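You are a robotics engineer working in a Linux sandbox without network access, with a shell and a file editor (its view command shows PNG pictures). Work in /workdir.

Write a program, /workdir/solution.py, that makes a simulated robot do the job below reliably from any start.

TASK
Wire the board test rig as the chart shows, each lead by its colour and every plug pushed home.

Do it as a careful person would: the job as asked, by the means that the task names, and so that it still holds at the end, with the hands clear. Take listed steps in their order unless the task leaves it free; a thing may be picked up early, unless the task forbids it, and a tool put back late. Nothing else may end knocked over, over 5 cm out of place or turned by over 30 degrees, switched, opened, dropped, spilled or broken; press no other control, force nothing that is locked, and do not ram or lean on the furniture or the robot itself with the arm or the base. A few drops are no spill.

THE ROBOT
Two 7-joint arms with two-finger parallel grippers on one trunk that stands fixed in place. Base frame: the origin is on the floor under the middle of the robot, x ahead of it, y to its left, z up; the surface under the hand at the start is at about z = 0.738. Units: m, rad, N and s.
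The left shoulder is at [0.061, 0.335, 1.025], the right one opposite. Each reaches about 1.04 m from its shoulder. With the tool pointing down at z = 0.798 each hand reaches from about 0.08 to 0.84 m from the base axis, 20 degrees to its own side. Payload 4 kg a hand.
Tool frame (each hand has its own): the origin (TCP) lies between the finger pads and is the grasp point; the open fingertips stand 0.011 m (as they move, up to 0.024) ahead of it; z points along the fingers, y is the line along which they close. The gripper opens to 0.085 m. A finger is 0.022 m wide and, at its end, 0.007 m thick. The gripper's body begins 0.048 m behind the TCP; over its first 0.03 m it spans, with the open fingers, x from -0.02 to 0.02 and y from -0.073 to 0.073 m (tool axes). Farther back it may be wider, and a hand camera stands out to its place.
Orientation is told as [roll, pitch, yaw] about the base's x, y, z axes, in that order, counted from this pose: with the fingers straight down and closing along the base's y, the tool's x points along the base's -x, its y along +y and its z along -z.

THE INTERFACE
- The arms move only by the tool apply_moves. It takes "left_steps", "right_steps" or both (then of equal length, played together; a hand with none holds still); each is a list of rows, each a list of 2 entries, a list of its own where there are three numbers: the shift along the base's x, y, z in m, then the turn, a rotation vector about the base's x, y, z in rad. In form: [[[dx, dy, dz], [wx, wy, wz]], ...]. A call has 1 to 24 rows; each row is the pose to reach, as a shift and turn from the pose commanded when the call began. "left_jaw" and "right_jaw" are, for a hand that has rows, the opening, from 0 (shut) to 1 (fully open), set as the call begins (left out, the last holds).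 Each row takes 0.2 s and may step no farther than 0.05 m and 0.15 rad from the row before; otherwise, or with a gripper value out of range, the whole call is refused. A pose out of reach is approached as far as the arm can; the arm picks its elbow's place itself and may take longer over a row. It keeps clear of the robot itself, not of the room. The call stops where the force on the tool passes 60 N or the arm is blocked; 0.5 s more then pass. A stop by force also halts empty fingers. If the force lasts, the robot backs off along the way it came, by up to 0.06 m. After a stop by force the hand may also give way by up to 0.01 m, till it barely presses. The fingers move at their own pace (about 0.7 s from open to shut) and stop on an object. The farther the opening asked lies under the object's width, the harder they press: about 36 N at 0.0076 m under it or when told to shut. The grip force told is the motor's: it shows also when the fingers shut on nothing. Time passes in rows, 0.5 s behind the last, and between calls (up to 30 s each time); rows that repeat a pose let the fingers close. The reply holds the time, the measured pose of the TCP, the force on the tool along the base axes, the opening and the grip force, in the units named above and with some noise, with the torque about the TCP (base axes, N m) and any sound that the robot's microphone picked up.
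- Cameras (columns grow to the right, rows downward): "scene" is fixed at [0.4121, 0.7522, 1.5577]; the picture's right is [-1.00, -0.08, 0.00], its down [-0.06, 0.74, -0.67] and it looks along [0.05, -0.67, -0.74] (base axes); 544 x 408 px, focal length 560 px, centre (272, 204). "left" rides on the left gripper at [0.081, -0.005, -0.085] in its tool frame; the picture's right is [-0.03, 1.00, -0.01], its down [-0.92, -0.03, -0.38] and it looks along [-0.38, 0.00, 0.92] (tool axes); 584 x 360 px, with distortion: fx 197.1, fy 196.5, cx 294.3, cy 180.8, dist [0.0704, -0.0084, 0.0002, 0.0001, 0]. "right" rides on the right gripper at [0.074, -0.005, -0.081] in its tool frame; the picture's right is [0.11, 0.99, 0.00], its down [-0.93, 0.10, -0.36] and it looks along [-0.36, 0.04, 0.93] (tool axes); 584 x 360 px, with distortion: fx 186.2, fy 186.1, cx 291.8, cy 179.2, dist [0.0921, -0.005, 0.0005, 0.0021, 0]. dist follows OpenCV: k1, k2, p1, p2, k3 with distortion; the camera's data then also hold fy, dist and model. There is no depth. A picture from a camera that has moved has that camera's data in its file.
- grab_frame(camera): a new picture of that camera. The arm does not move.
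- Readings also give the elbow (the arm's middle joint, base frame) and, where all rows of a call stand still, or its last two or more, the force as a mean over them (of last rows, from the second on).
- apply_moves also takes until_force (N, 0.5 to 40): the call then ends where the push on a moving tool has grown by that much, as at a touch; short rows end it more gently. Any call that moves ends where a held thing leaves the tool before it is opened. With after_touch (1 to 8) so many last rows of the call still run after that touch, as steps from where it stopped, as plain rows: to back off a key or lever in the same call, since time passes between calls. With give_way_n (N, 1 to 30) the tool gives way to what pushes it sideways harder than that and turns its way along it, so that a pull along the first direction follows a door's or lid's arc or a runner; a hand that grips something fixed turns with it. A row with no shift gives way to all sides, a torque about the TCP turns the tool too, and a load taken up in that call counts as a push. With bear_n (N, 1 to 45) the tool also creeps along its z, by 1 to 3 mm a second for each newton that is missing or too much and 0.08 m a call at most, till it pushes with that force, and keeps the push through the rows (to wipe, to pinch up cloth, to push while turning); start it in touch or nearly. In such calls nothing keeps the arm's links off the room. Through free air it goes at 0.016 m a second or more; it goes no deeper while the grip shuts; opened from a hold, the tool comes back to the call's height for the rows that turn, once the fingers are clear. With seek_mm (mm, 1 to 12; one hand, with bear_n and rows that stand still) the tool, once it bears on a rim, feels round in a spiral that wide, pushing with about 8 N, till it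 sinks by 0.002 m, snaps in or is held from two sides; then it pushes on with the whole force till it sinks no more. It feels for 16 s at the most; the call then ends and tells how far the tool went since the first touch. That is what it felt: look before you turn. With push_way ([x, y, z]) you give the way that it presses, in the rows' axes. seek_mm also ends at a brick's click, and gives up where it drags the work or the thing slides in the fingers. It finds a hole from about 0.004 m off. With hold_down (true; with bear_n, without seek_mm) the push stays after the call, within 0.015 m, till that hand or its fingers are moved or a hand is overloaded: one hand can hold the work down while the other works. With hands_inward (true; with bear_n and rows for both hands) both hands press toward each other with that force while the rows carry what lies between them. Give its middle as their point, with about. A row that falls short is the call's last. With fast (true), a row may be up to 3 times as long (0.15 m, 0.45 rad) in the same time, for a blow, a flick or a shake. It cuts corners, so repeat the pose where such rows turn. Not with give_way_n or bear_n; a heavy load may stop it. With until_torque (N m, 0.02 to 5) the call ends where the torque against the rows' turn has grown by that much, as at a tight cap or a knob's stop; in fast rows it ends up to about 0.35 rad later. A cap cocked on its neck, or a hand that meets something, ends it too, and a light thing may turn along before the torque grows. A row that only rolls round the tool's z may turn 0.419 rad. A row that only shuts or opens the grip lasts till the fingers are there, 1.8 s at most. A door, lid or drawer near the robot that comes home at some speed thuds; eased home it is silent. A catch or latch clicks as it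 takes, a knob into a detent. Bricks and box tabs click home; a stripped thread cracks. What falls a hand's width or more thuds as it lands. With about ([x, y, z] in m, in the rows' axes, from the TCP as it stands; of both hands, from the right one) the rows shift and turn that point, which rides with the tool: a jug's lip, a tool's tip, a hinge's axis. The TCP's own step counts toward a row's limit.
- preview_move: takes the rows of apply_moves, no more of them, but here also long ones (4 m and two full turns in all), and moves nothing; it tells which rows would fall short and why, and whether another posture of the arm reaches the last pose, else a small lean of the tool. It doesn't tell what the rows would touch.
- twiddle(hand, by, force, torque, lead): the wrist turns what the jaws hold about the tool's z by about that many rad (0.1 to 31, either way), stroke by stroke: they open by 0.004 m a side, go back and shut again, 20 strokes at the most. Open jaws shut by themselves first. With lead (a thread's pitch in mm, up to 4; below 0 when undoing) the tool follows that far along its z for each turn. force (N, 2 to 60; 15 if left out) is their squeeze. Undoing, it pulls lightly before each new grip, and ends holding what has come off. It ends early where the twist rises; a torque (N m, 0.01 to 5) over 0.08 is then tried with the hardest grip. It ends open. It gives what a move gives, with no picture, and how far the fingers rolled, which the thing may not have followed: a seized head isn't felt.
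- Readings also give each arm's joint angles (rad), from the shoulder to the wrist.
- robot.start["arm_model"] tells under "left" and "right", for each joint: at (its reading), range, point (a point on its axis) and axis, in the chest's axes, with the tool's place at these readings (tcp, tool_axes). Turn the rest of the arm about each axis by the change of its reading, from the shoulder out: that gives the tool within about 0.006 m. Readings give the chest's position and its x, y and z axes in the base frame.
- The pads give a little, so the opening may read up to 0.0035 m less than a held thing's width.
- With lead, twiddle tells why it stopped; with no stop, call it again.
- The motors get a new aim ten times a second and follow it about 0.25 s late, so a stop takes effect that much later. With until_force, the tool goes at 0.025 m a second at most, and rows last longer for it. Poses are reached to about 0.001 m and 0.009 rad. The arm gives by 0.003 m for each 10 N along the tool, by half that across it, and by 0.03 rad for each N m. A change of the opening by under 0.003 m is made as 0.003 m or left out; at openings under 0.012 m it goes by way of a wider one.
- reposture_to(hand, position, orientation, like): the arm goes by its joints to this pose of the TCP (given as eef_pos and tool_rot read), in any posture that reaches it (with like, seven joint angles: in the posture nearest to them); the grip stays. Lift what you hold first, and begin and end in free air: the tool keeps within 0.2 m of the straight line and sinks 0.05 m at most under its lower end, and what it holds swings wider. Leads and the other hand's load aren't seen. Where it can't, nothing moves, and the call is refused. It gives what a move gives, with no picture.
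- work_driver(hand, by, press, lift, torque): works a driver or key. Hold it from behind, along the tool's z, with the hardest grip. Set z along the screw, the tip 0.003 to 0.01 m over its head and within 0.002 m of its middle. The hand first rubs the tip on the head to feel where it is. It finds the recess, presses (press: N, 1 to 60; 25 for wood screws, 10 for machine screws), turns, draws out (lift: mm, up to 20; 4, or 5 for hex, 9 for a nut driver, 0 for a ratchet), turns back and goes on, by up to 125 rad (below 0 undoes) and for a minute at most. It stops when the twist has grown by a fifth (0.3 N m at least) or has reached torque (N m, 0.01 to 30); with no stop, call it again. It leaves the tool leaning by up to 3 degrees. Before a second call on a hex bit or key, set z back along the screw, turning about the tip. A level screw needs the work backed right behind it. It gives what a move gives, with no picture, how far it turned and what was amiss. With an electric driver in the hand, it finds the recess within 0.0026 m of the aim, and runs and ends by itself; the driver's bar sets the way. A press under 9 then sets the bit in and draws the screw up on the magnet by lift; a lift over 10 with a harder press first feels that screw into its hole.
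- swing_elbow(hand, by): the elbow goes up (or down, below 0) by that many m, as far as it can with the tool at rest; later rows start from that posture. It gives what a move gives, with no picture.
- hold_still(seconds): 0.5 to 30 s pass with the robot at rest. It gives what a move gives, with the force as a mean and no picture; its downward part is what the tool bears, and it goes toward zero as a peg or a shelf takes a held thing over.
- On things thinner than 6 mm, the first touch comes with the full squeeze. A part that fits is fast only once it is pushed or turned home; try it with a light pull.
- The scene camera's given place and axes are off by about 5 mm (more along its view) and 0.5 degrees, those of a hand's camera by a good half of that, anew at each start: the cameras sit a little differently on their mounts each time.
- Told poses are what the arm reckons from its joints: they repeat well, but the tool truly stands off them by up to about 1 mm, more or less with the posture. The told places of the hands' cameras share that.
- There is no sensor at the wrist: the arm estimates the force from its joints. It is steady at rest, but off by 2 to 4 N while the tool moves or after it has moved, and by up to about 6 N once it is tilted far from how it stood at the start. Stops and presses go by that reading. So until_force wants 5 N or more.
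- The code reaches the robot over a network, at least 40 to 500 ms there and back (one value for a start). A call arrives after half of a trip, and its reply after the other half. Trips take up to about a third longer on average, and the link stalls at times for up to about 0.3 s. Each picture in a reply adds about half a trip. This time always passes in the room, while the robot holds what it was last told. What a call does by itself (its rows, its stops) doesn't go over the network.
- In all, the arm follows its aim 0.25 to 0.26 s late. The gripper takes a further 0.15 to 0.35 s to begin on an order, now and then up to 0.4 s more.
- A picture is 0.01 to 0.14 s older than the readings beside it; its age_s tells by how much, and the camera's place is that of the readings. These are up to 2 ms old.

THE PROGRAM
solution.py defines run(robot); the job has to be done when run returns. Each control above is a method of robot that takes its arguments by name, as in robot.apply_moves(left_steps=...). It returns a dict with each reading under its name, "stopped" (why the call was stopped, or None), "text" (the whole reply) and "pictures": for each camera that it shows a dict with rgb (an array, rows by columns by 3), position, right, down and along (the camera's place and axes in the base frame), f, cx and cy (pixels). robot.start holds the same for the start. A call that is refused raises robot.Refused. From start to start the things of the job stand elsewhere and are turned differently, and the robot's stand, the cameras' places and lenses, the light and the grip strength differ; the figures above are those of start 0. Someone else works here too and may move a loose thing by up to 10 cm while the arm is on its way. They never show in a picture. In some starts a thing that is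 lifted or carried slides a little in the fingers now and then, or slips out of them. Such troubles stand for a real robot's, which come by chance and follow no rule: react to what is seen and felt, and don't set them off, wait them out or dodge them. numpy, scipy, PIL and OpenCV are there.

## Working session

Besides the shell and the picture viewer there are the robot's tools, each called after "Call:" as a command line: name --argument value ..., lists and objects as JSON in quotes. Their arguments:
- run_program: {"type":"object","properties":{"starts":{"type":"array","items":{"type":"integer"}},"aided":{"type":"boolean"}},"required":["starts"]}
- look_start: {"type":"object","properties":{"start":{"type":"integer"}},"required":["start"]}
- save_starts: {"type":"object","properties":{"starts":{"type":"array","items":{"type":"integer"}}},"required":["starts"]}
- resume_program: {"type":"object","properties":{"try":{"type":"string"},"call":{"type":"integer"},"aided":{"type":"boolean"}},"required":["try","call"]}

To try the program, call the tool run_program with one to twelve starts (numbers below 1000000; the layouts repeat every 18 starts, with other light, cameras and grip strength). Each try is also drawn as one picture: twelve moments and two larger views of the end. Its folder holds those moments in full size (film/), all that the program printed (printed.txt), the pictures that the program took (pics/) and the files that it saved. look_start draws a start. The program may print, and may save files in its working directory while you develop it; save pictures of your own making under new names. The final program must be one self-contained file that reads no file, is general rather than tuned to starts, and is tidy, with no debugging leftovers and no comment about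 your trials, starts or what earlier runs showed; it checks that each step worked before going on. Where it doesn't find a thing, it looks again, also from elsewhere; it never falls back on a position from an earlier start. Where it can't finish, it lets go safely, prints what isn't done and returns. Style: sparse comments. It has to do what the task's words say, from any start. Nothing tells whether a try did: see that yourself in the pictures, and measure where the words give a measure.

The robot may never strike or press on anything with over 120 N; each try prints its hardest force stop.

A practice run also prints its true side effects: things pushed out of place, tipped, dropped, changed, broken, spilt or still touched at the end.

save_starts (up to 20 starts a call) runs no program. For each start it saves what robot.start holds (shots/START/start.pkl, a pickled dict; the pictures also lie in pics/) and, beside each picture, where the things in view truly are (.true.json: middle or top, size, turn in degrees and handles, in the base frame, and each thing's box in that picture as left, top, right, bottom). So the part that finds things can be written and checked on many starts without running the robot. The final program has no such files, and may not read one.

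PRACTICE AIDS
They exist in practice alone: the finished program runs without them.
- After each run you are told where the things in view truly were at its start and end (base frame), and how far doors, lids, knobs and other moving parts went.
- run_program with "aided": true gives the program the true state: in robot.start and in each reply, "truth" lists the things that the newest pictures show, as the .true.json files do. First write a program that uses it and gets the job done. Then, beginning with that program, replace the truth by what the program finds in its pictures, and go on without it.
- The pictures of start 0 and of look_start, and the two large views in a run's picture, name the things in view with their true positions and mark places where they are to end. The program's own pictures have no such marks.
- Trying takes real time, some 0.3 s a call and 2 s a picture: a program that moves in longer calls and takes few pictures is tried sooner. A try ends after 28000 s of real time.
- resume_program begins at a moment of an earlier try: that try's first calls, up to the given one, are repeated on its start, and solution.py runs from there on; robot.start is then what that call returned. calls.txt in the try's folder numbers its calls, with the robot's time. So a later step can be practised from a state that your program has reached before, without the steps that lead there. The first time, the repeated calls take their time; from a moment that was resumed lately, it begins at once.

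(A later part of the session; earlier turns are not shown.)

```bash
cd /workdir && cat src/b_room.py src/c_arm.py
```

```text
from b_rig import *

BENCH_DEPTH, BENCH_WIDTH = 0.79, 1.24
CHART_WIDTH, CHART_HEIGHT, CHART_DEPTH, CHART_LEAN = 0.42, 0.265, 0.195, np.radians(30)
# The chart draws the rig: scale, and the place of the rig's middle, up its face and to the left.
CHART_SCALE, CHART_MIDDLE = np.array([1.107, 1.075]), np.array([0.142, 0.0])
INKS = {"red": (190, 55, 55), "black": (45, 48, 55), "yellow": (210, 190, 55), "green": (55, 145, 85), "blue": (55, 90, 185)}
BANANA_SOCKETS = [name for name, socket in SOCKETS.items() if socket[2] in (RED, BLACK)]
MODULE_BOX = np.array([[-0.1, -0.17, -RIG_HEIGHT], [0.1, 0.17, 0]])
BOARD_BOX = np.array([[-0.11, -0.18, -RIG_HEIGHT], [0.11, 0.18, 0.012 - RIG_HEIGHT]])


def hits_box(frame, box, origin, rays, margin):
    origin, rays = frame.local(origin), rays @ frame.axes + 1e-9
    near, far = (box[0] - margin - origin) / rays, (box[1] + margin - origin) / rays
    return np.minimum(near, far).max(-1).clip(0) < np.maximum(near, far).min(-1)


def past_rig(view, rig, rays):
    return ~hits_box(rig, MODULE_BOX, view.pos, rays, 0.003) & ~hits_box(rig, BOARD_BOX, view.pos, rays, 0.003)


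def wood_colour(view, rig):
    """The log colour of the bench beside the rig, if the picture shows enough of it."""
    rays = view.all_rays()
    x, y, _ = np.abs(rig.local(view.on_plane(rays, rig.table))).transpose(2, 0, 1)
    beside = view.past_fingers(rays) & past_rig(view, rig, rays) & (x < 0.14) & (y > 0.2) & (y < 0.4)
    return log_colour(np.median(view.rgb[beside], 0)) if beside.sum() > 500 else None


def pale_tint(views, rig):
    """The log colour of the regulator's top against the wood."""
    top, tints = plane_grid(rig.world([0.059, -0.006, 0]), 0.035, 0.06, 0.004), []
    for view in views:
        (rgb, seen), wood = view.sample(top), wood_colour(view, rig)
        seen &= view.past_fingers(top - view.pos)
        if seen.mean() > 0.5 and wood is not None:
            tints.append(log_colour(np.percentile(rgb[seen], 70, axis=0)) - wood)
    if not tints:
        raise Trouble("the bench doesn't show beside the rig")
    return np.median(tints, 0)


def find_bench(views, rig):
    """The frame at the bench's near right corner, from the edges of its top."""
    step, best, images = 0.006, (0.0, None), []
    depth, width = round(BENCH_DEPTH / step), round(BENCH_WIDTH / step)
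    for view in views:
        rays, wood = view.all_rays(), wood_colour(view, rig)
        if wood is not None:
            clear = view.past_fingers(rays) & past_rig(view, rig, rays)
            images.append((view, np.where(clear[..., None], log_colour(cv2.blur(view.rgb, (3, 3))) - wood, np.nan)))
    for yaw in np.radians(np.arange(-30, 31, 1.0)):
        grid = plane_grid(rig.world([0, 0, -RIG_HEIGHT]) + 0.125 * rot_z(yaw)[:, 0], 0.54, 0.85, step, yaw)
        edges = np.zeros((2, 2) + grid.shape[:2], np.float32)
        looks = np.ones((2, 1) + grid.shape[:2], np.float32)
        for view, image in images:
            colour, seen = view.sample(grid, image)
            wooden = np.exp(-(colour ** 2) @ np.float32([2, 20, 20]))
            for axis in (0, 1):
                jump = np.sqrt((np.roll(colour, 1, axis) - np.roll(colour, -1, axis)) ** 2 @ np.float32([1, 4, 4]))
                looks[axis] += seen & np.isfinite(jump)
                for end, inward in enumerate((-3, 3)):
                    edges[axis, end] += np.nan_to_num(np.clip(jump - 0.06, 0, 0.2) * seen * np.roll(wooden, inward, axis))
        edges /= looks
        rows, columns = edges[0].cumsum(2), edges[1].cumsum(1)
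        rows, columns = rows[:, :, width:] - rows[:, :, :-width], columns[:, depth:] - columns[:, :-depth]
        score = rows[0, :-depth] + 0.5 * rows[1, depth:] + columns[0, :, :-width] + columns[1, :, width:]
        at = np.unravel_index(score.argmax(), score.shape)
        if score[at] > best[0]:
            best = (score[at], Frame(*grid[at], yaw))
    return best[1]


def chart_dots():
    """Where the chart marks the banana sockets, in the frame at the middle of its foot."""
    up, left = (np.array([SOCKETS[name][0] for name in BANANA_SOCKETS]) / 1000 * CHART_SCALE + CHART_MIDDLE).T
    return np.column_stack([up * np.sin(CHART_LEAN), left, up * np.cos(CHART_LEAN)])


def find_chart(views, rig, bench):
    """The chart's frame, from the pattern of its dots."""
    images = []
    for view in views:
        paper = np.log(view.rgb.min(-1) + np.float32(12))
        blobs = cv2.GaussianBlur(paper, (0, 0), 6) - cv2.GaussianBlur(paper, (0, 0), 2)
        images.append(np.clip(blobs, 0, 0.4) * view.past_fingers(view.all_rays()))

    def score(places, yaw):
        points = places.reshape(-1, 1, 3) + chart_dots() @ rot_z(yaw).T
        return np.sqrt(sum(np.multiply(*view.sample(points, image)) for view, image in zip(views, images))).mean(1)

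    places = plane_grid(rig.world([0, 0, -RIG_HEIGHT]) + 0.22 * bench.axes[:, 0], 0.14, 0.25, 0.005, bench.yaw).reshape(-1, 3)
    yaws = bench.yaw + np.radians(np.arange(-30, 31, 2.0))
    scores = np.array([score(places, yaw) for yaw in yaws])
    turn, at = np.unravel_index(scores.argmax(), scores.shape)
    start = np.array([*places[at, :2], yaws[turn]])
    x, y, yaw = minimize(lambda p: -score(np.array([*p[:2], rig.table]), p[2])[0], start, method="Nelder-Mead", options={
        "initial_simplex": start + np.vstack([np.zeros(3), np.diag([0.003, 0.003, 0.02])])}).x
    return Frame(x, y, rig.table, yaw)


def read_chart(views, chart):
    """The two sockets of each lead, or None where the chart can't be made out."""
    dots = chart.world(chart_dots())
    ring = np.array([[np.sin(CHART_LEAN) * np.sin(a), np.cos(a), np.cos(CHART_LEAN) * np.sin(a)]
                     for a in np.linspace(0, 2 * np.pi, 16, endpoint=False)]) @ chart.axes.T
    total, count = 0, 0
    for view in views:
        ink, paper = [view.sample(dots[:, None] + radius * ring) for radius in (0.003, 0.013)]
        seen = paper[1].all(1) & view.past_fingers(dots[:, None] + 0.013 * ring - view.pos).all(1)
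        total += seen[:, None] * (log_colour(ink[0].mean(1)) - log_colour(np.percentile(paper[0], 70, axis=1)))
        count += seen[:, None]
    if not np.all(count):
        return None
    inks = np.repeat(log_colour(list(INKS.values())) - log_colour([195] * 3), 2, 0)
    tints = total / np.maximum(np.linalg.norm(total, axis=1, keepdims=True), 0.4 * count)
    likeness = tints @ inks.T / np.linalg.norm(inks, axis=1)
    order = linear_sum_assignment(-likeness.T)[1]
    if likeness[order, range(len(order))].min() < 0.8:
        return None
    wiring = {colour: [BANANA_SOCKETS[i] for i in pair] for colour, pair in zip(INKS, order.reshape(-1, 2))}
    return {**wiring, "grey": ["DC OUT", "DC IN"], "white": ["FLASHER USB", "JIG USB"]}
from b_room import *


def tool_axes(yaw, pitch=0.0):
    """Tool turned by yaw from the start pose, then leant; with pitch over 0 its camera is uppermost."""
    return rot_z(yaw) @ rot_y(pitch) @ DOWN


def turns(axis, angles):
    """Rotation matrices about one axis for many angles."""
    k = np.cross(np.eye(3), axis)
    angles = np.asarray(angles)[..., None, None]
    return np.eye(3) + np.sin(angles) * k + (1 - np.cos(angles)) * (k @ k)


class Arm:
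    """Kinematics of one arm, for many postures at once."""

    def __init__(self, model, chest):
        self.limits = np.array(model["range"])
        self.points = np.array(model["point"] + [model["tcp"]]) + chest
        self.hinges = np.array([unit(a) for a in model["axis"]])
        self.tool = np.array(model["tool_axes"]).T
        points, hinges, tool = self.forward(-np.array([model["at"]]))
        self.points, self.hinges, self.tool = points[0], hinges[0], tool[0]
        self.signs = np.sign(self.hinges.sum(1))
        self.shoulder = self.points[1]
        self.upper, self.fore, self.hand = np.diff(self.points[1::2, 2])

    def forward(self, q):
        """The joints' places and the TCP, the joints' axes, and the tool's axes."""
        turn = np.broadcast_to(np.eye(3), (len(q), 3, 3))
        points, hinges = [np.broadcast_to(self.points[0], (len(q), 3))], []
        for j in range(7):
            hinges.append(turn @ self.hinges[j])
            turn = turn @ turns(self.hinges[j], q[:, j])
            points.append(points[-1] + turn @ (self.points[j + 1] - self.points[j]))
        return np.stack(points, 1), np.stack(hinges, 1), turn @ self.tool

    def settle(self, q, pos, axes, rounds=4):
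        """The nearest postures that reach the pose, and which of them got there."""
        for _ in range(rounds):
            points, hinges, tool = self.forward(q)
            twist = 0.5 * np.cross(tool, np.broadcast_to(axes, tool.shape), axis=1).sum(2)
            error = np.concatenate([pos - points[:, 7], 0.3 * twist], 1)
            jac = np.concatenate([np.cross(hinges, points[:, 7:] - points[:, :7]), 0.3 * hinges], 2)
            gram = jac.transpose(0, 2, 1) @ jac + 1e-4 * np.eye(6)
            q = q + np.clip((jac @ np.linalg.solve(gram, error[..., None]))[..., 0], -0.4, 0.4)
        return q, np.linalg.norm(error, axis=1) < 0.003

    def inverse(self, pos, axes):
        """Postures within the joints' ranges that reach the pose, with the elbow all round."""
        span = pos - self.hand * axes[:, 2] - self.shoulder
        d = np.linalg.norm(span)
        along = (d * d + self.upper ** 2 - self.fore ** 2) / (2 * d)
        if not 0.24 < d < self.upper + self.fore - 0.004:
            return np.empty((0, 7))
        side = unit(np.cross(UP, span))
        swing = np.radians(np.arange(-105, 106, 15.0))[:, None]
        elbow = span / d * along + np.sqrt(self.upper ** 2 - along ** 2) * (
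            np.cos(swing) * np.cross(span / d, side) + np.sin(swing) * side)
        elbow, flips = np.tile(elbow, (4, 1)), np.repeat([[1, 1, 1], [1, 1, -1], [-1, 1, 1], [-1, 1, -1]], len(swing), 0)
        turn, angles = np.broadcast_to(np.eye(3), (len(elbow), 3, 3)), []
        for link, flip in zip((elbow, span - elbow, np.broadcast_to(axes[:, 2], elbow.shape)), flips.T):
            x, y, z = np.einsum("nij,ni->jn", turn, link)
            angles += [np.arctan2(y * flip, x * flip), flip * np.arctan2(np.hypot(x, y), z)]
            turn = turn @ turns(UP, angles[-2]) @ turns([0, 1.0, 0], angles[-1])
        rest = turn.transpose(0, 2, 1) @ axes @ self.tool.T
        q = np.column_stack(angles + [np.arctan2(rest[:, 1, 0], rest[:, 0, 0])]) * self.signs
        q, reached = self.settle(q[self.slack(q) > 0], pos, axes, 3)
        return q[reached & (self.slack(q) > 0.02)]

    def slack(self, q):
        return np.minimum(q - self.limits[:, 0], self.limits[:, 1] - q).min(-1)
```

```bash
cd /workdir && cat src/d_motion.py
```

```text
from c_arm import *

FULL_OPENING = 0.085
FINGER_END, FINGER_HALF = 0.0237, 0.011
GIVE = np.array([0.00015, 0.00015, 0.00028])  # m per N
# Spheres (x, y, z, radius) that cover the hand behind its fingertips, in the tool's axes.
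HAND_SPHERES = np.array([
    [0, 0.018, -0.012, 0.012], [0, -0.018, -0.012, 0.012], [0, 0.035, -0.045, 0.02], [0, -0.035, -0.045, 0.02],
    [0, 0.05, -0.075, 0.022], [0, -0.05, -0.075, 0.022], [0, 0, -0.05, 0.02], [0, 0, -0.095, 0.04],
    [0, 0, -0.135, 0.045], [0, 0, -0.185, 0.047], [0, 0, -0.245, 0.05], [0, 0, -0.31, 0.06],
    [0.084, 0, -0.097, 0.024], [0.055, 0.025, -0.16, 0.028], [0.055, -0.025, -0.16, 0.028], [-0.05, 0, -0.1, 0.022]])
ARM_RADII = np.concatenate([HAND_SPHERES[:, 3], [0.05, 0.05, 0.055, 0.075, 0.07, 0.065, 0.065, 0.07]])

Plan = namedtuple("Plan", "cost hand index path posture way")


def other(hand):
    return HANDS[1 - HANDS.index(hand)]


def aim_axes(aim):
    """Tool axes of aims given as (x, y, z, yaw, pitch)."""
    aim = np.asarray(aim)
    return turns(UP, aim[..., 3]) @ turns([0, 1.0, 0], aim[..., 4]) @ DOWN


def aim_at(point, held, yaw, pitch):
    """The aim that brings a point given in the tool's axes to a point in the room."""
    return np.array([*(point - tool_axes(yaw, pitch) @ held), yaw, pitch])


def raised(aim, height):
    return np.asarray(aim) + [0, 0, height, 0, 0]


def box_distance(points, half):
    d = np.abs(points) - half
    return np.linalg.norm(np.maximum(d, 0), axis=-1) + np.minimum(d.max(-1), 0)


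def spheres(points, tool):
    hand = points[:, 7, None] + HAND_SPHERES[:, :3] @ tool.transpose(0, 2, 1)
    share = np.array([0.25, 0.5, 0.75, 1])[:, None]
    links = [points[:, a, None] + (points[:, b] - points[:, a])[:, None] * share for a, b in ((5, 3), (3, 1))]
    return np.concatenate([hand] + links, 1)


class Room:
    """What the arms keep clear of. The bench's frame lies at its near right corner, the chart's at its foot."""

    def __init__(self, rig, bench, chart):
        self.rig, self.bench, self.chart = rig, bench, chart
        self.filled, self.pale = {}, None

    def on_bench(self, points):
        """How far points are inside the edges of the bench's top."""
        local = self.bench.local(points)[..., :2]
        return np.minimum(local, [BENCH_DEPTH, BENCH_WIDTH] - local).min(-1)

    def from_board(self, points):
        return box_distance(self.rig.local(points)[..., :2], BOARD_BOX[1, :2])

    def distance(self, points):
        rig = self.rig
        local = rig.local(points)
        gaps = [points[..., 2] - rig.table, box_distance(local + [0, 0, 0.05], [0.103, 0.173, 0.05])]
        for name in self.filled:
            gaps.append(box_distance(points - rig.socket(name), [0, 0, 0.035]) - 0.007)
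        x, y, z = np.moveaxis(self.chart.local(points), -1, 0)
        face = z * np.sin(CHART_LEAN) - x * np.cos(CHART_LEAN)
        gaps.append(np.maximum.reduce([face, np.abs(y) - CHART_WIDTH / 2, z - 0.27]) - 0.012)
        gaps.append(self.bench.local(points)[..., 1] - np.interp(z, [0.3, 0.5], [0.008, 0.03]))
        gaps.append(np.hypot(points[..., 0] + 0.03, points[..., 1]) - 0.06)
        return np.minimum.reduce(gaps)


class Body:
    """The robot's two arms: where they are aimed, and how they get elsewhere."""

    def __init__(self, robot, start):
        self.robot, self.state, self.room, self.heard = robot, start, None, ""
        self.arms = {h: Arm(start["arm_model"][h], start["chest position"]) for h in HANDS}
        self.mounts = {h: np.zeros(6) for h in HANDS}
        self.told, self.aims, self.eyes = {}, {h: np.zeros(5) for h in HANDS}, {}
        for hand in HANDS:
            self.resync(hand)
            pos, axes = self.pose(hand)
            self.eyes[hand] = (start["pictures"][hand]["position"] - pos) @ axes

    def note(self, reply):
        self.state = reply
        self.heard += " " + str(reply.get("heard", ""))

    def pose(self, hand):
        turn = Rotation.from_euler("xyz", self.state[hand + "_tool_rot"]).as_matrix()
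        return np.array(self.state[hand + "_eef_pos"]), turn @ DOWN

    def joints(self, hand):
        return np.array(self.state[hand + "_joint angles"])

    def width(self, hand):
        return self.state[hand + "_width"]

    def force(self, hand):
        return np.array(self.state[hand + "_wrist_force"])

    def resync(self, hand):
        pos, axes = self.told[hand] = self.pose(hand)
        yaw = np.arctan2(-axes[0, 1], axes[1, 1])
        last = self.aims[hand][3]
        self.aims[hand] = np.array([*pos, last + wrap(yaw - last), np.arctan2(axes[2, 0], -axes[2, 2])])

    def look(self, camera):
        view = View(self.robot.grab_frame(camera=camera)["pictures"][camera])
        if camera in HANDS:
            view = corrected(view, self.mounts[camera])
            view.tool, view.width = self.pose(camera), self.width(camera)
        return view

    def move(self, hand, *aims, step=0.04, jaw=None, **options):
        """Goes straight from aim to aim; tells whether the hand got there unstopped."""
        rows, last = [], self.aims[hand]
        for aim in aims:
            d = np.asarray(aim) - last
            count = int(max(np.linalg.norm(d[:3]) / step, np.linalg.norm(d[3:]) / 0.13)) + 1
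            rows += [last + d * (i + 1) / count for i in range(count)]
            last = rows[-1]
        if jaw is not None:
            options[hand + "_jaw"] = min(jaw / FULL_OPENING, 1.0)
        for chunk in np.array_split(rows, -(-len(rows) // 24)):
            pos, axes = self.told[hand]
            steps = [[(row[:3] - pos).tolist(), rotvec(aim_axes(row) @ axes.T).tolist()] for row in chunk]
            self.note(self.robot.apply_moves(**{hand + "_steps": steps}, **options))
            self.aims[hand], self.told[hand] = chunk[-1], (chunk[-1][:3], aim_axes(chunk[-1]))
            if self.state["stopped"] or "out of reach" in self.state["text"]:
                self.resync(hand)
                return False
        return True

    def travel(self, hand, *aims, **options):
        if not self.move(hand, *aims, **options):
            raise Trouble("the %s hand didn't get there: %s" % (hand, self.state["stopped"] or "out of reach"))

    def shift(self, hand, by, **options):
        return self.move(hand, self.aims[hand] + [*by, 0, 0], **options)

    def unload(self, hand):
        """Takes back what the arm has given under a push."""
        self.resync(hand)
        if np.linalg.norm(self.force(hand)) > 6:
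            self.shift(hand, self.force(hand) * GIVE)
            self.resync(hand)

    def grip(self, hand, opening):
        self.shift(hand, [0, 0, 0], jaw=opening)

    def risk(self, hand, q, rival=None):
        """A cost for each posture: small in the open, infinite where it would touch or pass a joint's end."""
        arm = self.arms[hand]
        points, hinges, tool = arm.forward(q)
        centres = spheres(points, tool)
        gaps = self.room.distance(centres) - ARM_RADII
        near_hand, near_arm = gaps[:, :16].min(1), gaps[:, 16:].min(1)
        if rival is not False:
            rival = self.joints(other(hand)) if rival is None else rival
            others = spheres(*self.arms[other(hand)].forward(rival[None])[::2])[0]
            squares = (centres ** 2).sum(-1)[..., None] + (others ** 2).sum(-1) - 2 * centres @ others.T
            apart = np.sqrt(np.abs(squares)) - ARM_RADII - ARM_RADII[:, None]
            near_arm = np.minimum(near_arm, apart.min((1, 2)) - 0.015)
        slack = arm.slack(q)
        cost = (np.maximum(1 - near_hand / 0.015, 0) + np.maximum(1 - near_arm / 0.04, 0) + np.maximum(1 - slack / 0.2, 0)
                + np.maximum(1 - q[:, 3] / 0.6, 0) + 0.5 * hinges[:, 3, 2] ** 4 + 0.04 * q[:, 0] ** 2)
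        return np.where((near_hand < 0) | (near_arm < 0) | (slack < 0), np.inf, cost)

    def simulate(self, hand, q, paths, rival=None):
        """Where the arm's joints end up along each path of aims, the worst risk on it, and their travel."""
        arm, q = self.arms[hand], q.copy()
        wrists = np.linalg.norm(paths[..., :3] - arm.hand * aim_axes(paths)[..., 2] - arm.shoulder, axis=-1)
        worst, travel = np.where(wrists.max(1) < arm.upper + arm.fore, 0, np.inf), np.zeros(len(q))
        for begin, end in zip(paths.swapaxes(0, 1), paths.swapaxes(0, 1)[1:]):
            d = end - begin
            counts = (np.maximum(np.linalg.norm(d[:, :3], axis=1) / 0.04, np.linalg.norm(d[:, 3:], axis=1) / 0.2) + 1) // 1
            for i in range(1, int(counts.max()) + 1):
                live = np.flatnonzero(np.isfinite(worst) & (counts >= i))
                if not len(live):
                    break
                aims = begin[live] + d[live] * (i / counts[live, None])
                new, reached = arm.settle(q[live], aims[:, :3], aim_axes(aims))
                jump = np.abs(new - q[live]).max(1)
                cost = self.risk(hand, new, rival) + 4 * np.maximum(jump - 0.35, 0)
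                worst[live] = np.maximum(worst[live], np.where(reached & (jump < 0.7), cost, np.inf))
                travel[live] += jump
                q[live] = new
        return q, worst, travel

    def approaches(self, hand, aim):
        """Ways from the present aim to another: straight or over the top, turning either way round."""
        now, ways = self.aims[hand], []
        turn = wrap(aim[3] - now[3])
        for yaw in (now[3] + turn, now[3] + turn - np.copysign(2 * np.pi, turn)):
            end = np.array([*aim[:3], yaw, aim[4]])
            far = np.linalg.norm(end[:2] - now[:2]) > 0.06 or abs(yaw - now[3]) > 0.6
            height = self.room.rig.top + 0.13 if far else 0
            ways.append([now] + [raised(a, max(height - a[2], 0)) for a in (now, end)] + [end])
        return np.array(ways)

    def ease(self, hand, aim):
        """The least risk of any posture at this aim, the other arm left aside."""
        return self.risk(hand, self.arms[hand].inverse(aim[:3], aim_axes(aim)), False).min(initial=np.inf)

    def plan(self, hand, paths, costs, rival=None):
        """Ranks the ways to take up and follow one of the paths, if need be in another posture."""
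        arm, now = self.arms[hand], self.joints(hand)
        paths = np.array(paths, float)
        firsts, which = np.unique(paths[:, 0], axis=0, return_inverse=True)

        def ranked(starts):
            options = [(i, *start) for k, *start in starts if np.isfinite(start[2]) for i in np.flatnonzero(which == k)]
            if not options:
                return []
            index, postures, ways, efforts = zip(*options)
            _, risks, travels = self.simulate(hand, np.array(postures), paths[list(index)], rival)
            totals = np.take(costs, index) + efforts + risks + 0.05 * travels
            return [Plan(totals[i], hand, index[i], paths[index[i]], postures[i], ways[i])
                    for i in np.argsort(totals)[:20] if np.isfinite(totals[i])]

        ways = np.concatenate([self.approaches(hand, aim) for aim in firsts])
        ends, risks, travels = self.simulate(hand, np.tile(now, (len(ways), 1)), ways)
        plans = ranked([(i // 2, ends[i], ways[i], 0.5 * risks[i] + 0.08 * travels[i]) for i in range(len(ways))])
        if not (plans and plans[0].cost < min(costs) + 1.4):
            postures = [arm.inverse(aim[:3], aim_axes(aim)) for aim in firsts]
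            plans += ranked([(k, q, None, 0.9 + 0.5 * risk + 0.2 * np.abs(q - now).max())
                             for k, some in enumerate(postures) for q, risk in zip(some, self.risk(hand, some))])
        return plans

    def joint_route(self, hand, goal):
        """Postures to pass on the way to another, such that the hand stays high and clear."""
        arm, now = self.arms[hand], self.joints(hand)
        ends = arm.forward(np.array([now, goal]))[0][:, 7]
        rng = np.random.default_rng(0)
        vias = (now + goal) / 2 + rng.normal(size=(150, 7)) * np.linspace(0, 1, 150)[:, None] * [1, 0.6, 1, 0.6, 1, 1, 0.5]
        share = np.linspace(0, 1, 13)[1:, None, None]
        q = np.concatenate([now + (vias - now) * share, vias + (goal - vias) * share])
        flat = q.reshape(-1, 7)
        points, _, tool = arm.forward(flat)
        from_ends = np.linalg.norm(points[:, 7, None] - ends, axis=-1)
        floor = np.minimum((ends[:, 2] - 0.012 + 0.5 * from_ends).min(1), self.room.rig.top + 0.12)
        wide = (points[:, 7, 2] < floor) | (points[:, 7, 0] < 0.2) | (np.abs(points[:, 5:, 1]).max(1) > 0.65)
        risks = np.where(wide, np.inf, self.risk(hand, flat)).reshape(q.shape[:2]).max(0)
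        totals = risks + 0.3 * (np.abs(vias - now).max(1) + np.abs(goal - vias).max(1)) + np.linspace(0, 0.3, 150)
        best = totals.argmin()
        if not np.isfinite(totals[best]):
            return None
        track = np.concatenate([ends[:1], points[:, 7].reshape(len(q), -1, 3)[:, best]])
        stops = [0]
        while stops[-1] < len(q):
            a = stops[-1]
            b = len(q) if best == 0 or a >= len(share) else len(share)
            while b > a + 1 and (np.linalg.norm(track[a:b + 1] - np.linspace(track[a], track[b], b + 1 - a), axis=1).max() > 0.12
                                 or track[a:b + 1, 2].min() < min(track[a, 2], track[b, 2]) - 0.03):
                b -= 1
            stops.append(b)
        return q[np.array(stops[1:]) - 1, best]

    def take_up(self, plan, jaw):
        """Brings the arm to a plan's first aim in the plan's posture."""
        hand, aim = plan.hand, plan.path[0]
        if plan.way is not None:
            self.travel(hand, *plan.way[1:], jaw=jaw)
        else:
            route = self.joint_route(hand, plan.posture)
            if route is None:
                return False
            self.grip(hand, jaw)
            points, _, tools = self.arms[hand].forward(route)
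            points[-1, 7], tools[-1] = aim[:3], aim_axes(aim)
            for q, pos, axes in zip(route, points[:, 7], tools):
                try:
                    self.note(self.robot.reposture_to(
                        hand=hand, position=pos.tolist(), like=q.tolist(),
                        orientation=Rotation.from_matrix(axes @ DOWN).as_euler("xyz").tolist()))
                except self.robot.Refused as refusal:
                    raise Trouble("the %s arm can't change its posture: %s" % (hand, refusal))
                self.resync(hand)
                if self.state["stopped"]:
                    raise Trouble("the %s arm was stopped on its way" % hand)
        self.aims[hand], self.told[hand] = aim.copy(), (aim[:3], aim_axes(aim))
        return True

    def start_best(self, plans, jaw=None):
        for plan in sorted(plans, key=lambda plan: plan.cost):
            if self.take_up(plan, jaw):
                return plan
        raise Trouble("no arm can get there")

    def go(self, hand, aims, costs, jaw=None):
        """Goes to the best of several aims."""
        return self.start_best(self.plan(hand, np.array(aims)[:, None], costs), jaw)

    def choose(self, hand, paths, costs, rival=None):
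        """The index of the best path that goes on from the present aim and posture."""
        paths = np.array([[self.aims[hand], *path] for path in paths])
        _, risks, travels = self.simulate(hand, np.tile(self.joints(hand), (len(paths), 1)), paths, rival)
        totals = costs + risks + 0.05 * travels
        if not np.isfinite(totals.min()):
            raise Trouble("the %s arm finds no clear way on" % hand)
        return totals.argmin()

    def look_at(self, hand, point, distance, yaws, pitches, slant=0.38):
        """A picture of a point, seen at a slant to the tool's z; earlier yaws and pitches (degrees) are liked better."""
        target = self.eyes[hand] + distance * rot_y(-slant) @ UP
        aims = [aim_at(point, target, *np.radians([yaw, pitch])) for yaw in yaws for pitch in pitches]
        self.go(hand, aims, [0.25 * (i + j) for i in range(len(yaws)) for j in range(len(pitches))], jaw=0.02)
        return self.look(hand)
```

```bash
cd /workdir && cat src/e_plugs.py src/f_survey.py
```

```text
from d_motion import *

# Lengths of body and pin, width and height as it lies, and the pin's width (m).
Kind = namedtuple("Kind", "name body pin width height pin_width")
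BANANA = Kind("banana", 0.026, 0.017, 0.0096, 0.0096, 0.004)
BARREL = Kind("barrel", 0.026, 0.010, 0.0100, 0.0100, 0.0055)
USB_KINDS = [Kind("wide", 0.024, 0.009, 0.016, 0.0085, 0.012), Kind("wide", 0.024, 0.009, 0.0085, 0.016, 0.0045),
             Kind("slim", 0.022, 0.0065, 0.012, 0.0065, 0.0083), Kind("slim", 0.022, 0.0065, 0.0065, 0.012, 0.0025)]
# The leads' log colours against the bench's wood; the pale ones against the regulator's top.
TINTS = {"green": (-0.2, -0.7, -0.2), "blue": (-0.15, -0.37, -0.84), "black": (-0.6, -0.08, -0.22),
         "red": (-0.15, 0.65, 0.1), "yellow": (0.03, 0.02, 0.6)}
PALE_TINTS = {"white": (0.09, 0.03, 0.04), "grey": (-0.21, 0.0, -0.02)}
TINT_WEIGHTS = np.float32([1, 3, 2])

# The middle of the body, the direction of the pin, and how well it matched.
Plug = namedtuple("Plug", "colour kind centre axis score")


def kinds_of(colour):
    return {"grey": [BARREL], "white": USB_KINDS}.get(colour, [BANANA])


def disc(radius):
    return cv2.getStructuringElement(cv2.MORPH_ELLIPSE, (2 * radius + 1, 2 * radius + 1))


class Ground:
    """What a picture shows of the bench's top, as contrast against the bare wood."""

    def __init__(self, view, room):
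        self.view, self.table, rig, rays = view, room.rig.table, room.rig, view.all_rays()
        tints = {**TINTS, **{colour: room.pale + tint for colour, tint in PALE_TINTS.items()}}
        self.tints = {colour: tint * TINT_WEIGHTS for colour, tint in tints.items()}
        points = view.on_plane(rays, rig.table)
        chart = np.array([[0, -CHART_WIDTH / 2, 0], [CHART_DEPTH, CHART_WIDTH / 2, 0.02]])
        self.valid = (view.past_fingers(rays) & past_rig(view, rig, rays) & (room.on_bench(points) > 0.004)
                      & ~hits_box(room.chart, chart, view.pos, rays, 0.01) & (np.linalg.norm(points - view.pos, axis=-1) < 0.5))
        colour = log_colour(view.rgb)
        smooth = cv2.blur(colour, (3, 3))
        wood = np.median(smooth[self.valid], 0) if self.valid.any() else 0
        for weights, limit, size in (((0.4, 3, 2), 0.55, 41), (TINT_WEIGHTS, 0.33, 21)):
            odd = ~self.valid | (np.linalg.norm((smooth - wood) * np.float32(weights), axis=-1) > limit)
            bare = (1 - cv2.dilate(odd.astype(np.float32), disc(2)))[..., None]
            wood = (spread(smooth * bare, size) + 0.01 * wood) / (spread(bare, size)[..., None] + 0.01)
        self.contrast = (colour - wood) * TINT_WEIGHTS * self.valid[..., None]

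    def sample(self, points):
        contrast, seen = self.view.sample(points, self.contrast)
        seen &= self.view.sample(points, self.valid.astype(np.float32))[0] > 0.99
        return contrast * seen[..., None], seen


def spread(image, size):
    return cv2.blur(cv2.blur(image, (size, size)), (size, size))


def share_of(contrast, tint):
    """How much of each pixel has this tint."""
    tint = np.float32(tint)
    size = np.linalg.norm(tint)
    part = contrast @ tint / size ** 2
    stray = np.linalg.norm(contrast - part[..., None] * tint, axis=-1) / (0.25 + 0.45 * size * part.clip(0, 1))
    return (part.clip(0, 1.5) * np.exp(-stray ** 4)).astype(np.float32)


def outline(kind, along, across, slant=(0.0, 0.0)):
    """A plug's picture and the weight of each place in it, seen at a slant along and across it."""
    def ramp(x):
        return np.clip(0.5 + x / 0.002, 0, 1)

    boxy = kind.width != kind.height
    half = kind.width / 2 if not boxy else (kind.width * np.cos(slant[1]) + kind.height * abs(np.sin(slant[1]))) / 2
    across = np.abs(across)
    bulge = kind.height / 2 * abs(np.tan(slant[0])) * (1 if boxy else np.sqrt(np.clip(1 - (across / half) ** 2, 0, 1)))
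    behind, ahead = -along - kind.body / 2, along - kind.body / 2
    body = ramp(half - across) * ramp(bulge - np.maximum(ahead, behind))
    tail = (along < 0) * ramp(0.0017 + 0.0012 * ramp(0.008 - behind) - across)
    pin = (along > 0) * ramp(kind.pin - ahead) * ramp(kind.pin_width / 2 - across)
    weight = (across < half + 0.003) & (behind < 0.013) & (ahead < kind.pin + 0.004)
    weight &= (across < 0.006) | (np.maximum(behind, ahead) < 0.006)
    return np.maximum.reduce([body, tail, 0.2 * pin]).astype(np.float32), weight.astype(np.float32)


def likeness(image, shape, weight):
    """Correlation of a picture with a shape at every place; faint patterns count for little."""
    weight = weight / weight.sum()
    shape = shape - (shape * weight).sum()
    mean, square = cv2.filter2D(image, -1, weight), cv2.filter2D(image ** 2, -1, weight)
    return cv2.filter2D(image, -1, shape * weight) / np.sqrt((square - mean ** 2 + 0.01) * (shape ** 2 * weight).sum())


def heading(axis):
    return np.arctan2(axis[1], axis[0])


def spot_plugs(ground, colour):
    """Rough places of this colour's plugs in one picture."""
    step, found = 0.0015, []
    grid = plane_grid(np.array([*ground.view.pos[:2], ground.table + 0.005]), 0.36, 0.36, step)
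    share = share_of(ground.sample(grid)[0], ground.tints[colour])
    thick = cv2.GaussianBlur(cv2.erode(share, disc(1)), (0, 0), 2.5) - cv2.blur(share, (21, 21))
    peaks = np.argwhere((thick == cv2.dilate(thick, disc(4))) & (thick > 0.13))
    offsets = np.mgrid[-24:25, -24:25].transpose(1, 2, 0) * step
    turns_tried = np.radians(np.arange(0, 360, 10.0))
    shapes = [(kind, turn, outline(kind, *(offsets @ rot_z(turn)[:2, :2]).transpose(2, 0, 1)))
              for kind in kinds_of(colour)[:3] for turn in turns_tried if len(peaks)]
    for i, j in sorted(peaks, key=lambda at: -thick[tuple(at)])[:5]:
        patch = cv2.getRectSubPix(share, (65, 65), (float(j), float(i)))
        scores = np.array([likeness(patch, *shape)[24:41, 24:41] for _, _, shape in shapes])
        for _ in range(2):
            k, a, b = np.unravel_index(scores.argmax(), scores.shape)
            kind, turn, _ = shapes[k]
            if scores[k, a, b] > 0.45:
                found.append(Plug(colour, kind, grid[i, j] + [(a - 8) * step, (b - 8) * step, 0], rot_z(turn)[:, 0], scores[k, a, b]))
            scores[:, np.abs((np.mgrid[:17, :17].transpose(1, 2, 0) - [a, b]) @ rot_z(turn)[:2, 1]) < 5] = 0
    return found


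def match_plug(ground, plug, reach):
    """The plug moved and turned across the line of sight to where it matches the picture best."""
    step, ray = 0.0006, unit(plug.centre - ground.view.pos)
    across = unit(np.cross(ray, plug.axis))
    slant = np.arcsin(np.clip([ray @ plug.axis, across[2]], -0.8, 0.8))
    a, b = np.mgrid[-60:61, -24:25] * step
    shape, weight = outline(plug.kind, a, b, slant)
    core = ground.sample(plug.centre + a[46:75, 21:28, None] * plug.axis + b[46:75, 21:28, None] * across)[0]
    tint, usual = np.median(core, (0, 1)) + 1e-6, ground.tints[plug.colour]
    n = round(reach / step)
    a, b = np.mgrid[-60 - n:61 + n, -24 - n:25 + n] * step
    turns_tried, results = np.linspace(-0.15, 0.15, 7), []
    for turn in turns_tried:
        u, v = np.array([[np.cos(turn), np.sin(turn)], [-np.sin(turn), np.cos(turn)]]) @ [plug.axis, across]
        share = share_of(ground.sample(plug.centre + a[..., None] * u + b[..., None] * v)[0], tint)
        at, score = peak(likeness(share, shape, weight)[60:-60, 24:-24])
        results.append((score, plug.centre + (at - n) * step @ [u, v]))
    scores = np.array([score for score, _ in results])
    k = scores.argmax()
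    turn = turns_tried[k]
    if 0 < k < 6 and scores[k - 1:k + 2].min() > 0:
        turn += 0.025 * (scores[k - 1] - scores[k + 1]) / min(scores[k - 1] - 2 * scores[k] + scores[k + 1], -1e-9)
    hue = np.arccos(np.clip(unit(tint) @ unit(usual), -1, 1))
    depth = np.log(np.linalg.norm(tint) / np.linalg.norm(usual))
    return plug._replace(centre=results[k][1], axis=plug.axis * np.cos(turn) + across * np.sin(turn),
                         score=scores[k] - 0.6 * hue ** 2 - 0.35 * depth ** 2)


def laid_flat(ground, plug):
    """The plug put back on the bench along the line of sight."""
    rays = plug.centre + np.outer([-0.01, 0.01], plug.axis) - ground.view.pos
    ends = ground.view.on_plane(rays, ground.table + plug.kind.height / 2)
    return plug._replace(centre=ends.mean(0), axis=unit(ends[1] - ends[0]))


def overlap(a, b):
    gap = b.centre - a.centre
    return abs(gap @ a.axis) < 0.02 and abs(np.cross(a.axis, gap)[2]) < 0.007


def refit(ground, plug, reach):
    """The best match near a plug, of any kind and either way round, among the colours that look like it."""
    tries = [laid_flat(ground, plug._replace(colour=colour, kind=kind, axis=sign * plug.axis))
             for colour in (PALE_TINTS if plug.colour in PALE_TINTS else [plug.colour])
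             for kind in kinds_of(colour) for sign in (1, -1)]
    return laid_flat(ground, max((match_plug(ground, one, reach) for one in tries), key=lambda one: one.score))


def clutter(ground, points, colours):
    """The share of a grid of points that is taken by things of these colours, and the share that is hidden."""
    contrast, seen = ground.sample(points)
    shares = [share_of(contrast, ground.tints[colour]) for colour in colours]
    return np.mean(np.max(shares, 0) > 0.45), 1 - seen.mean()


def finger_room(ground, plug):
    """How crowded it is where the fingers come down beside a plug, and the best opening for them."""
    options = []
    for play, cost in ((0.007, 0.0), (0.004, 0.02)):
        across = plug.kind.width / 2 + np.arange(0.0035, play + 0.008, 0.001)
        along = plug.kind.body / 2 + np.arange(-0.011, 0.016, 0.001)
        points = (plug.centre + along[:, None, None] * plug.axis
                  + np.concatenate([across, -across])[:, None] * np.cross(UP, plug.axis))
        taken, hidden = clutter(ground, points, ground.tints)
        options.append((taken + 0.5 * hidden + cost, plug.kind.width + 2 * play))
    return min(options)


def find_plugs(ground, colours):
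    """The plugs that lie on the bench in a picture, clearest first."""
    found = [refit(ground, rough, 0.005) for colour in colours for rough in spot_plugs(ground, colour)]
    kept = []
    for plug in sorted(found, key=lambda plug: -plug.score):
        if plug.score > 0.6 and not any(overlap(known, plug) for known in kept):
            kept.append(plug)
    return [plug for plug in kept if plug.colour in colours]
from e_plugs import *

SIDES = {"left": 1, "right": -1}
GIVING_YAW = {"left": 1.5 * np.pi, "right": 0.5 * np.pi}


def park(body, hand, busy):
    """Takes a hand up and away from where the other is going to work."""
    now, height = body.aims[hand], body.room.rig.top + 0.22
    places = [now[:2]] + [[x, SIDES[hand] * y] for x in (0.28, 0.38, 0.5, 0.62) for y in (0.24, 0.32, 0.4, 0.48, 0.56)]
    aims = np.array([[*place, height, yaw, 0] for place in places for yaw in (now[3], GIVING_YAW[hand])])
    spacing = np.minimum(np.linalg.norm(aims[:, :2] - busy[:2], axis=1), 0.14 + SIDES[hand] * (aims[:, 1] - busy[1]))
    if spacing[0] < 0.38 or now[2] < height - 0.08:
        body.go(hand, aims, 15 * np.maximum(0.4 - spacing, 0))


def settle_rig(rig, views):
    """The rig's pose and the cameras' mounts, from the rings in (hand, view) pairs."""
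    mounts = {hand: np.zeros(6) for hand in HANDS}
    for reach in (0.016, 0.004):
        shots = [(hand, view, find_rings(corrected(view, mounts[hand]), rig, reach)) for hand, view in views]
        shots = [shot for shot in shots if len(shot[2]) >= 4]
        if any(sum(shot[0] == hand for shot in shots) < 2 for hand in HANDS):
            raise Trouble("the rig's sockets don't show")
        rig, mounts, _ = adjust(rig, shots)
    return rig, mounts


def sight_rig(body, start):
    """The rig's rough pose; the hands go up and apart if they hide it."""
    views = [View(picture) for picture in start["pictures"].values()]
    for x, y, z in ((0.4, 0.25, 1.1), (0.3, 0.2, 1.12), (0.5, 0.3, 1.14), (0.5, 0.2, 1.1)):
        score, rig = max(map(spot_rig, views), key=lambda found: found[0])
        if score > 0.7:
            return rig
        for hand in sorted(HANDS, key=lambda hand: SIDES[hand] * body.aims[hand][1]):
            body.travel(hand, [x, SIDES[hand] * y, z, 0, 0])
        views = [body.look(camera) for camera in start["pictures"]]
    raise Trouble("the rig isn't in sight")


def survey(body, rig):
    """Measures rig, bench and chart, and calibrates the hands' cameras on the rig."""
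    body.mounts = {hand: np.zeros(6) for hand in HANDS}
    wall = min(-0.48, body.state["right_elbow"][1] - 0.12, body.aims["right"][1] - 0.13)
    body.room = Room(rig, Frame(0, wall, rig.table, 0), Frame(*rig.centre[:2] + [0.13, 0], rig.table, 0))
    views, around = [], [body.look(camera) for camera in ("scene", *HANDS)]
    for hand in sorted(HANDS, key=lambda hand: abs(body.aims[hand][1] - rig.centre[1])):
        park(body, other(hand), rig.centre)
        around.append(body.look(other(hand)))
        for distance, yaws, pitches in ((0.25, [0, 20, 40], [-25, -10]), (0.22, [85, 60, 110], [15, 0, -15]),
                                        (0.2, [175, 150, 200], [25, 35]), (0.32, [175, 150, 200], [35, 45])):
            try:
                views.append((hand, body.look_at(hand, rig.centre, distance, yaws, pitches)))
            except Trouble as trouble:
                print("Skipping a view of the rig:", trouble)
    rig, body.mounts = settle_rig(rig, views)
    body.room.rig, body.room.pale = rig, pale_tint([view for _, view in views], rig)
    body.room.bench = find_bench(around + [view for _, view in views[3::4]], rig)
    views = []
    for offset, distance in (((0.15, -0.05, -0.03), 0.27), ((0.18, -0.08, 0.03), 0.3), ((0.1, 0, -0.03), 0.3),
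                             ((0.2, 0.02, 0.06), 0.3), ((0.08, -0.12, -0.03), 0.25)):
        views.append(body.look_at(hand, rig.centre + body.room.bench.axes @ offset, distance, [180, 160, 200], [60, 50]))
        chart = find_chart(views, rig, body.room.bench)
        wiring = read_chart(views, chart)
        if wiring:
            body.room.chart = chart
            return wiring
    raise Trouble("the chart can't be read")
```

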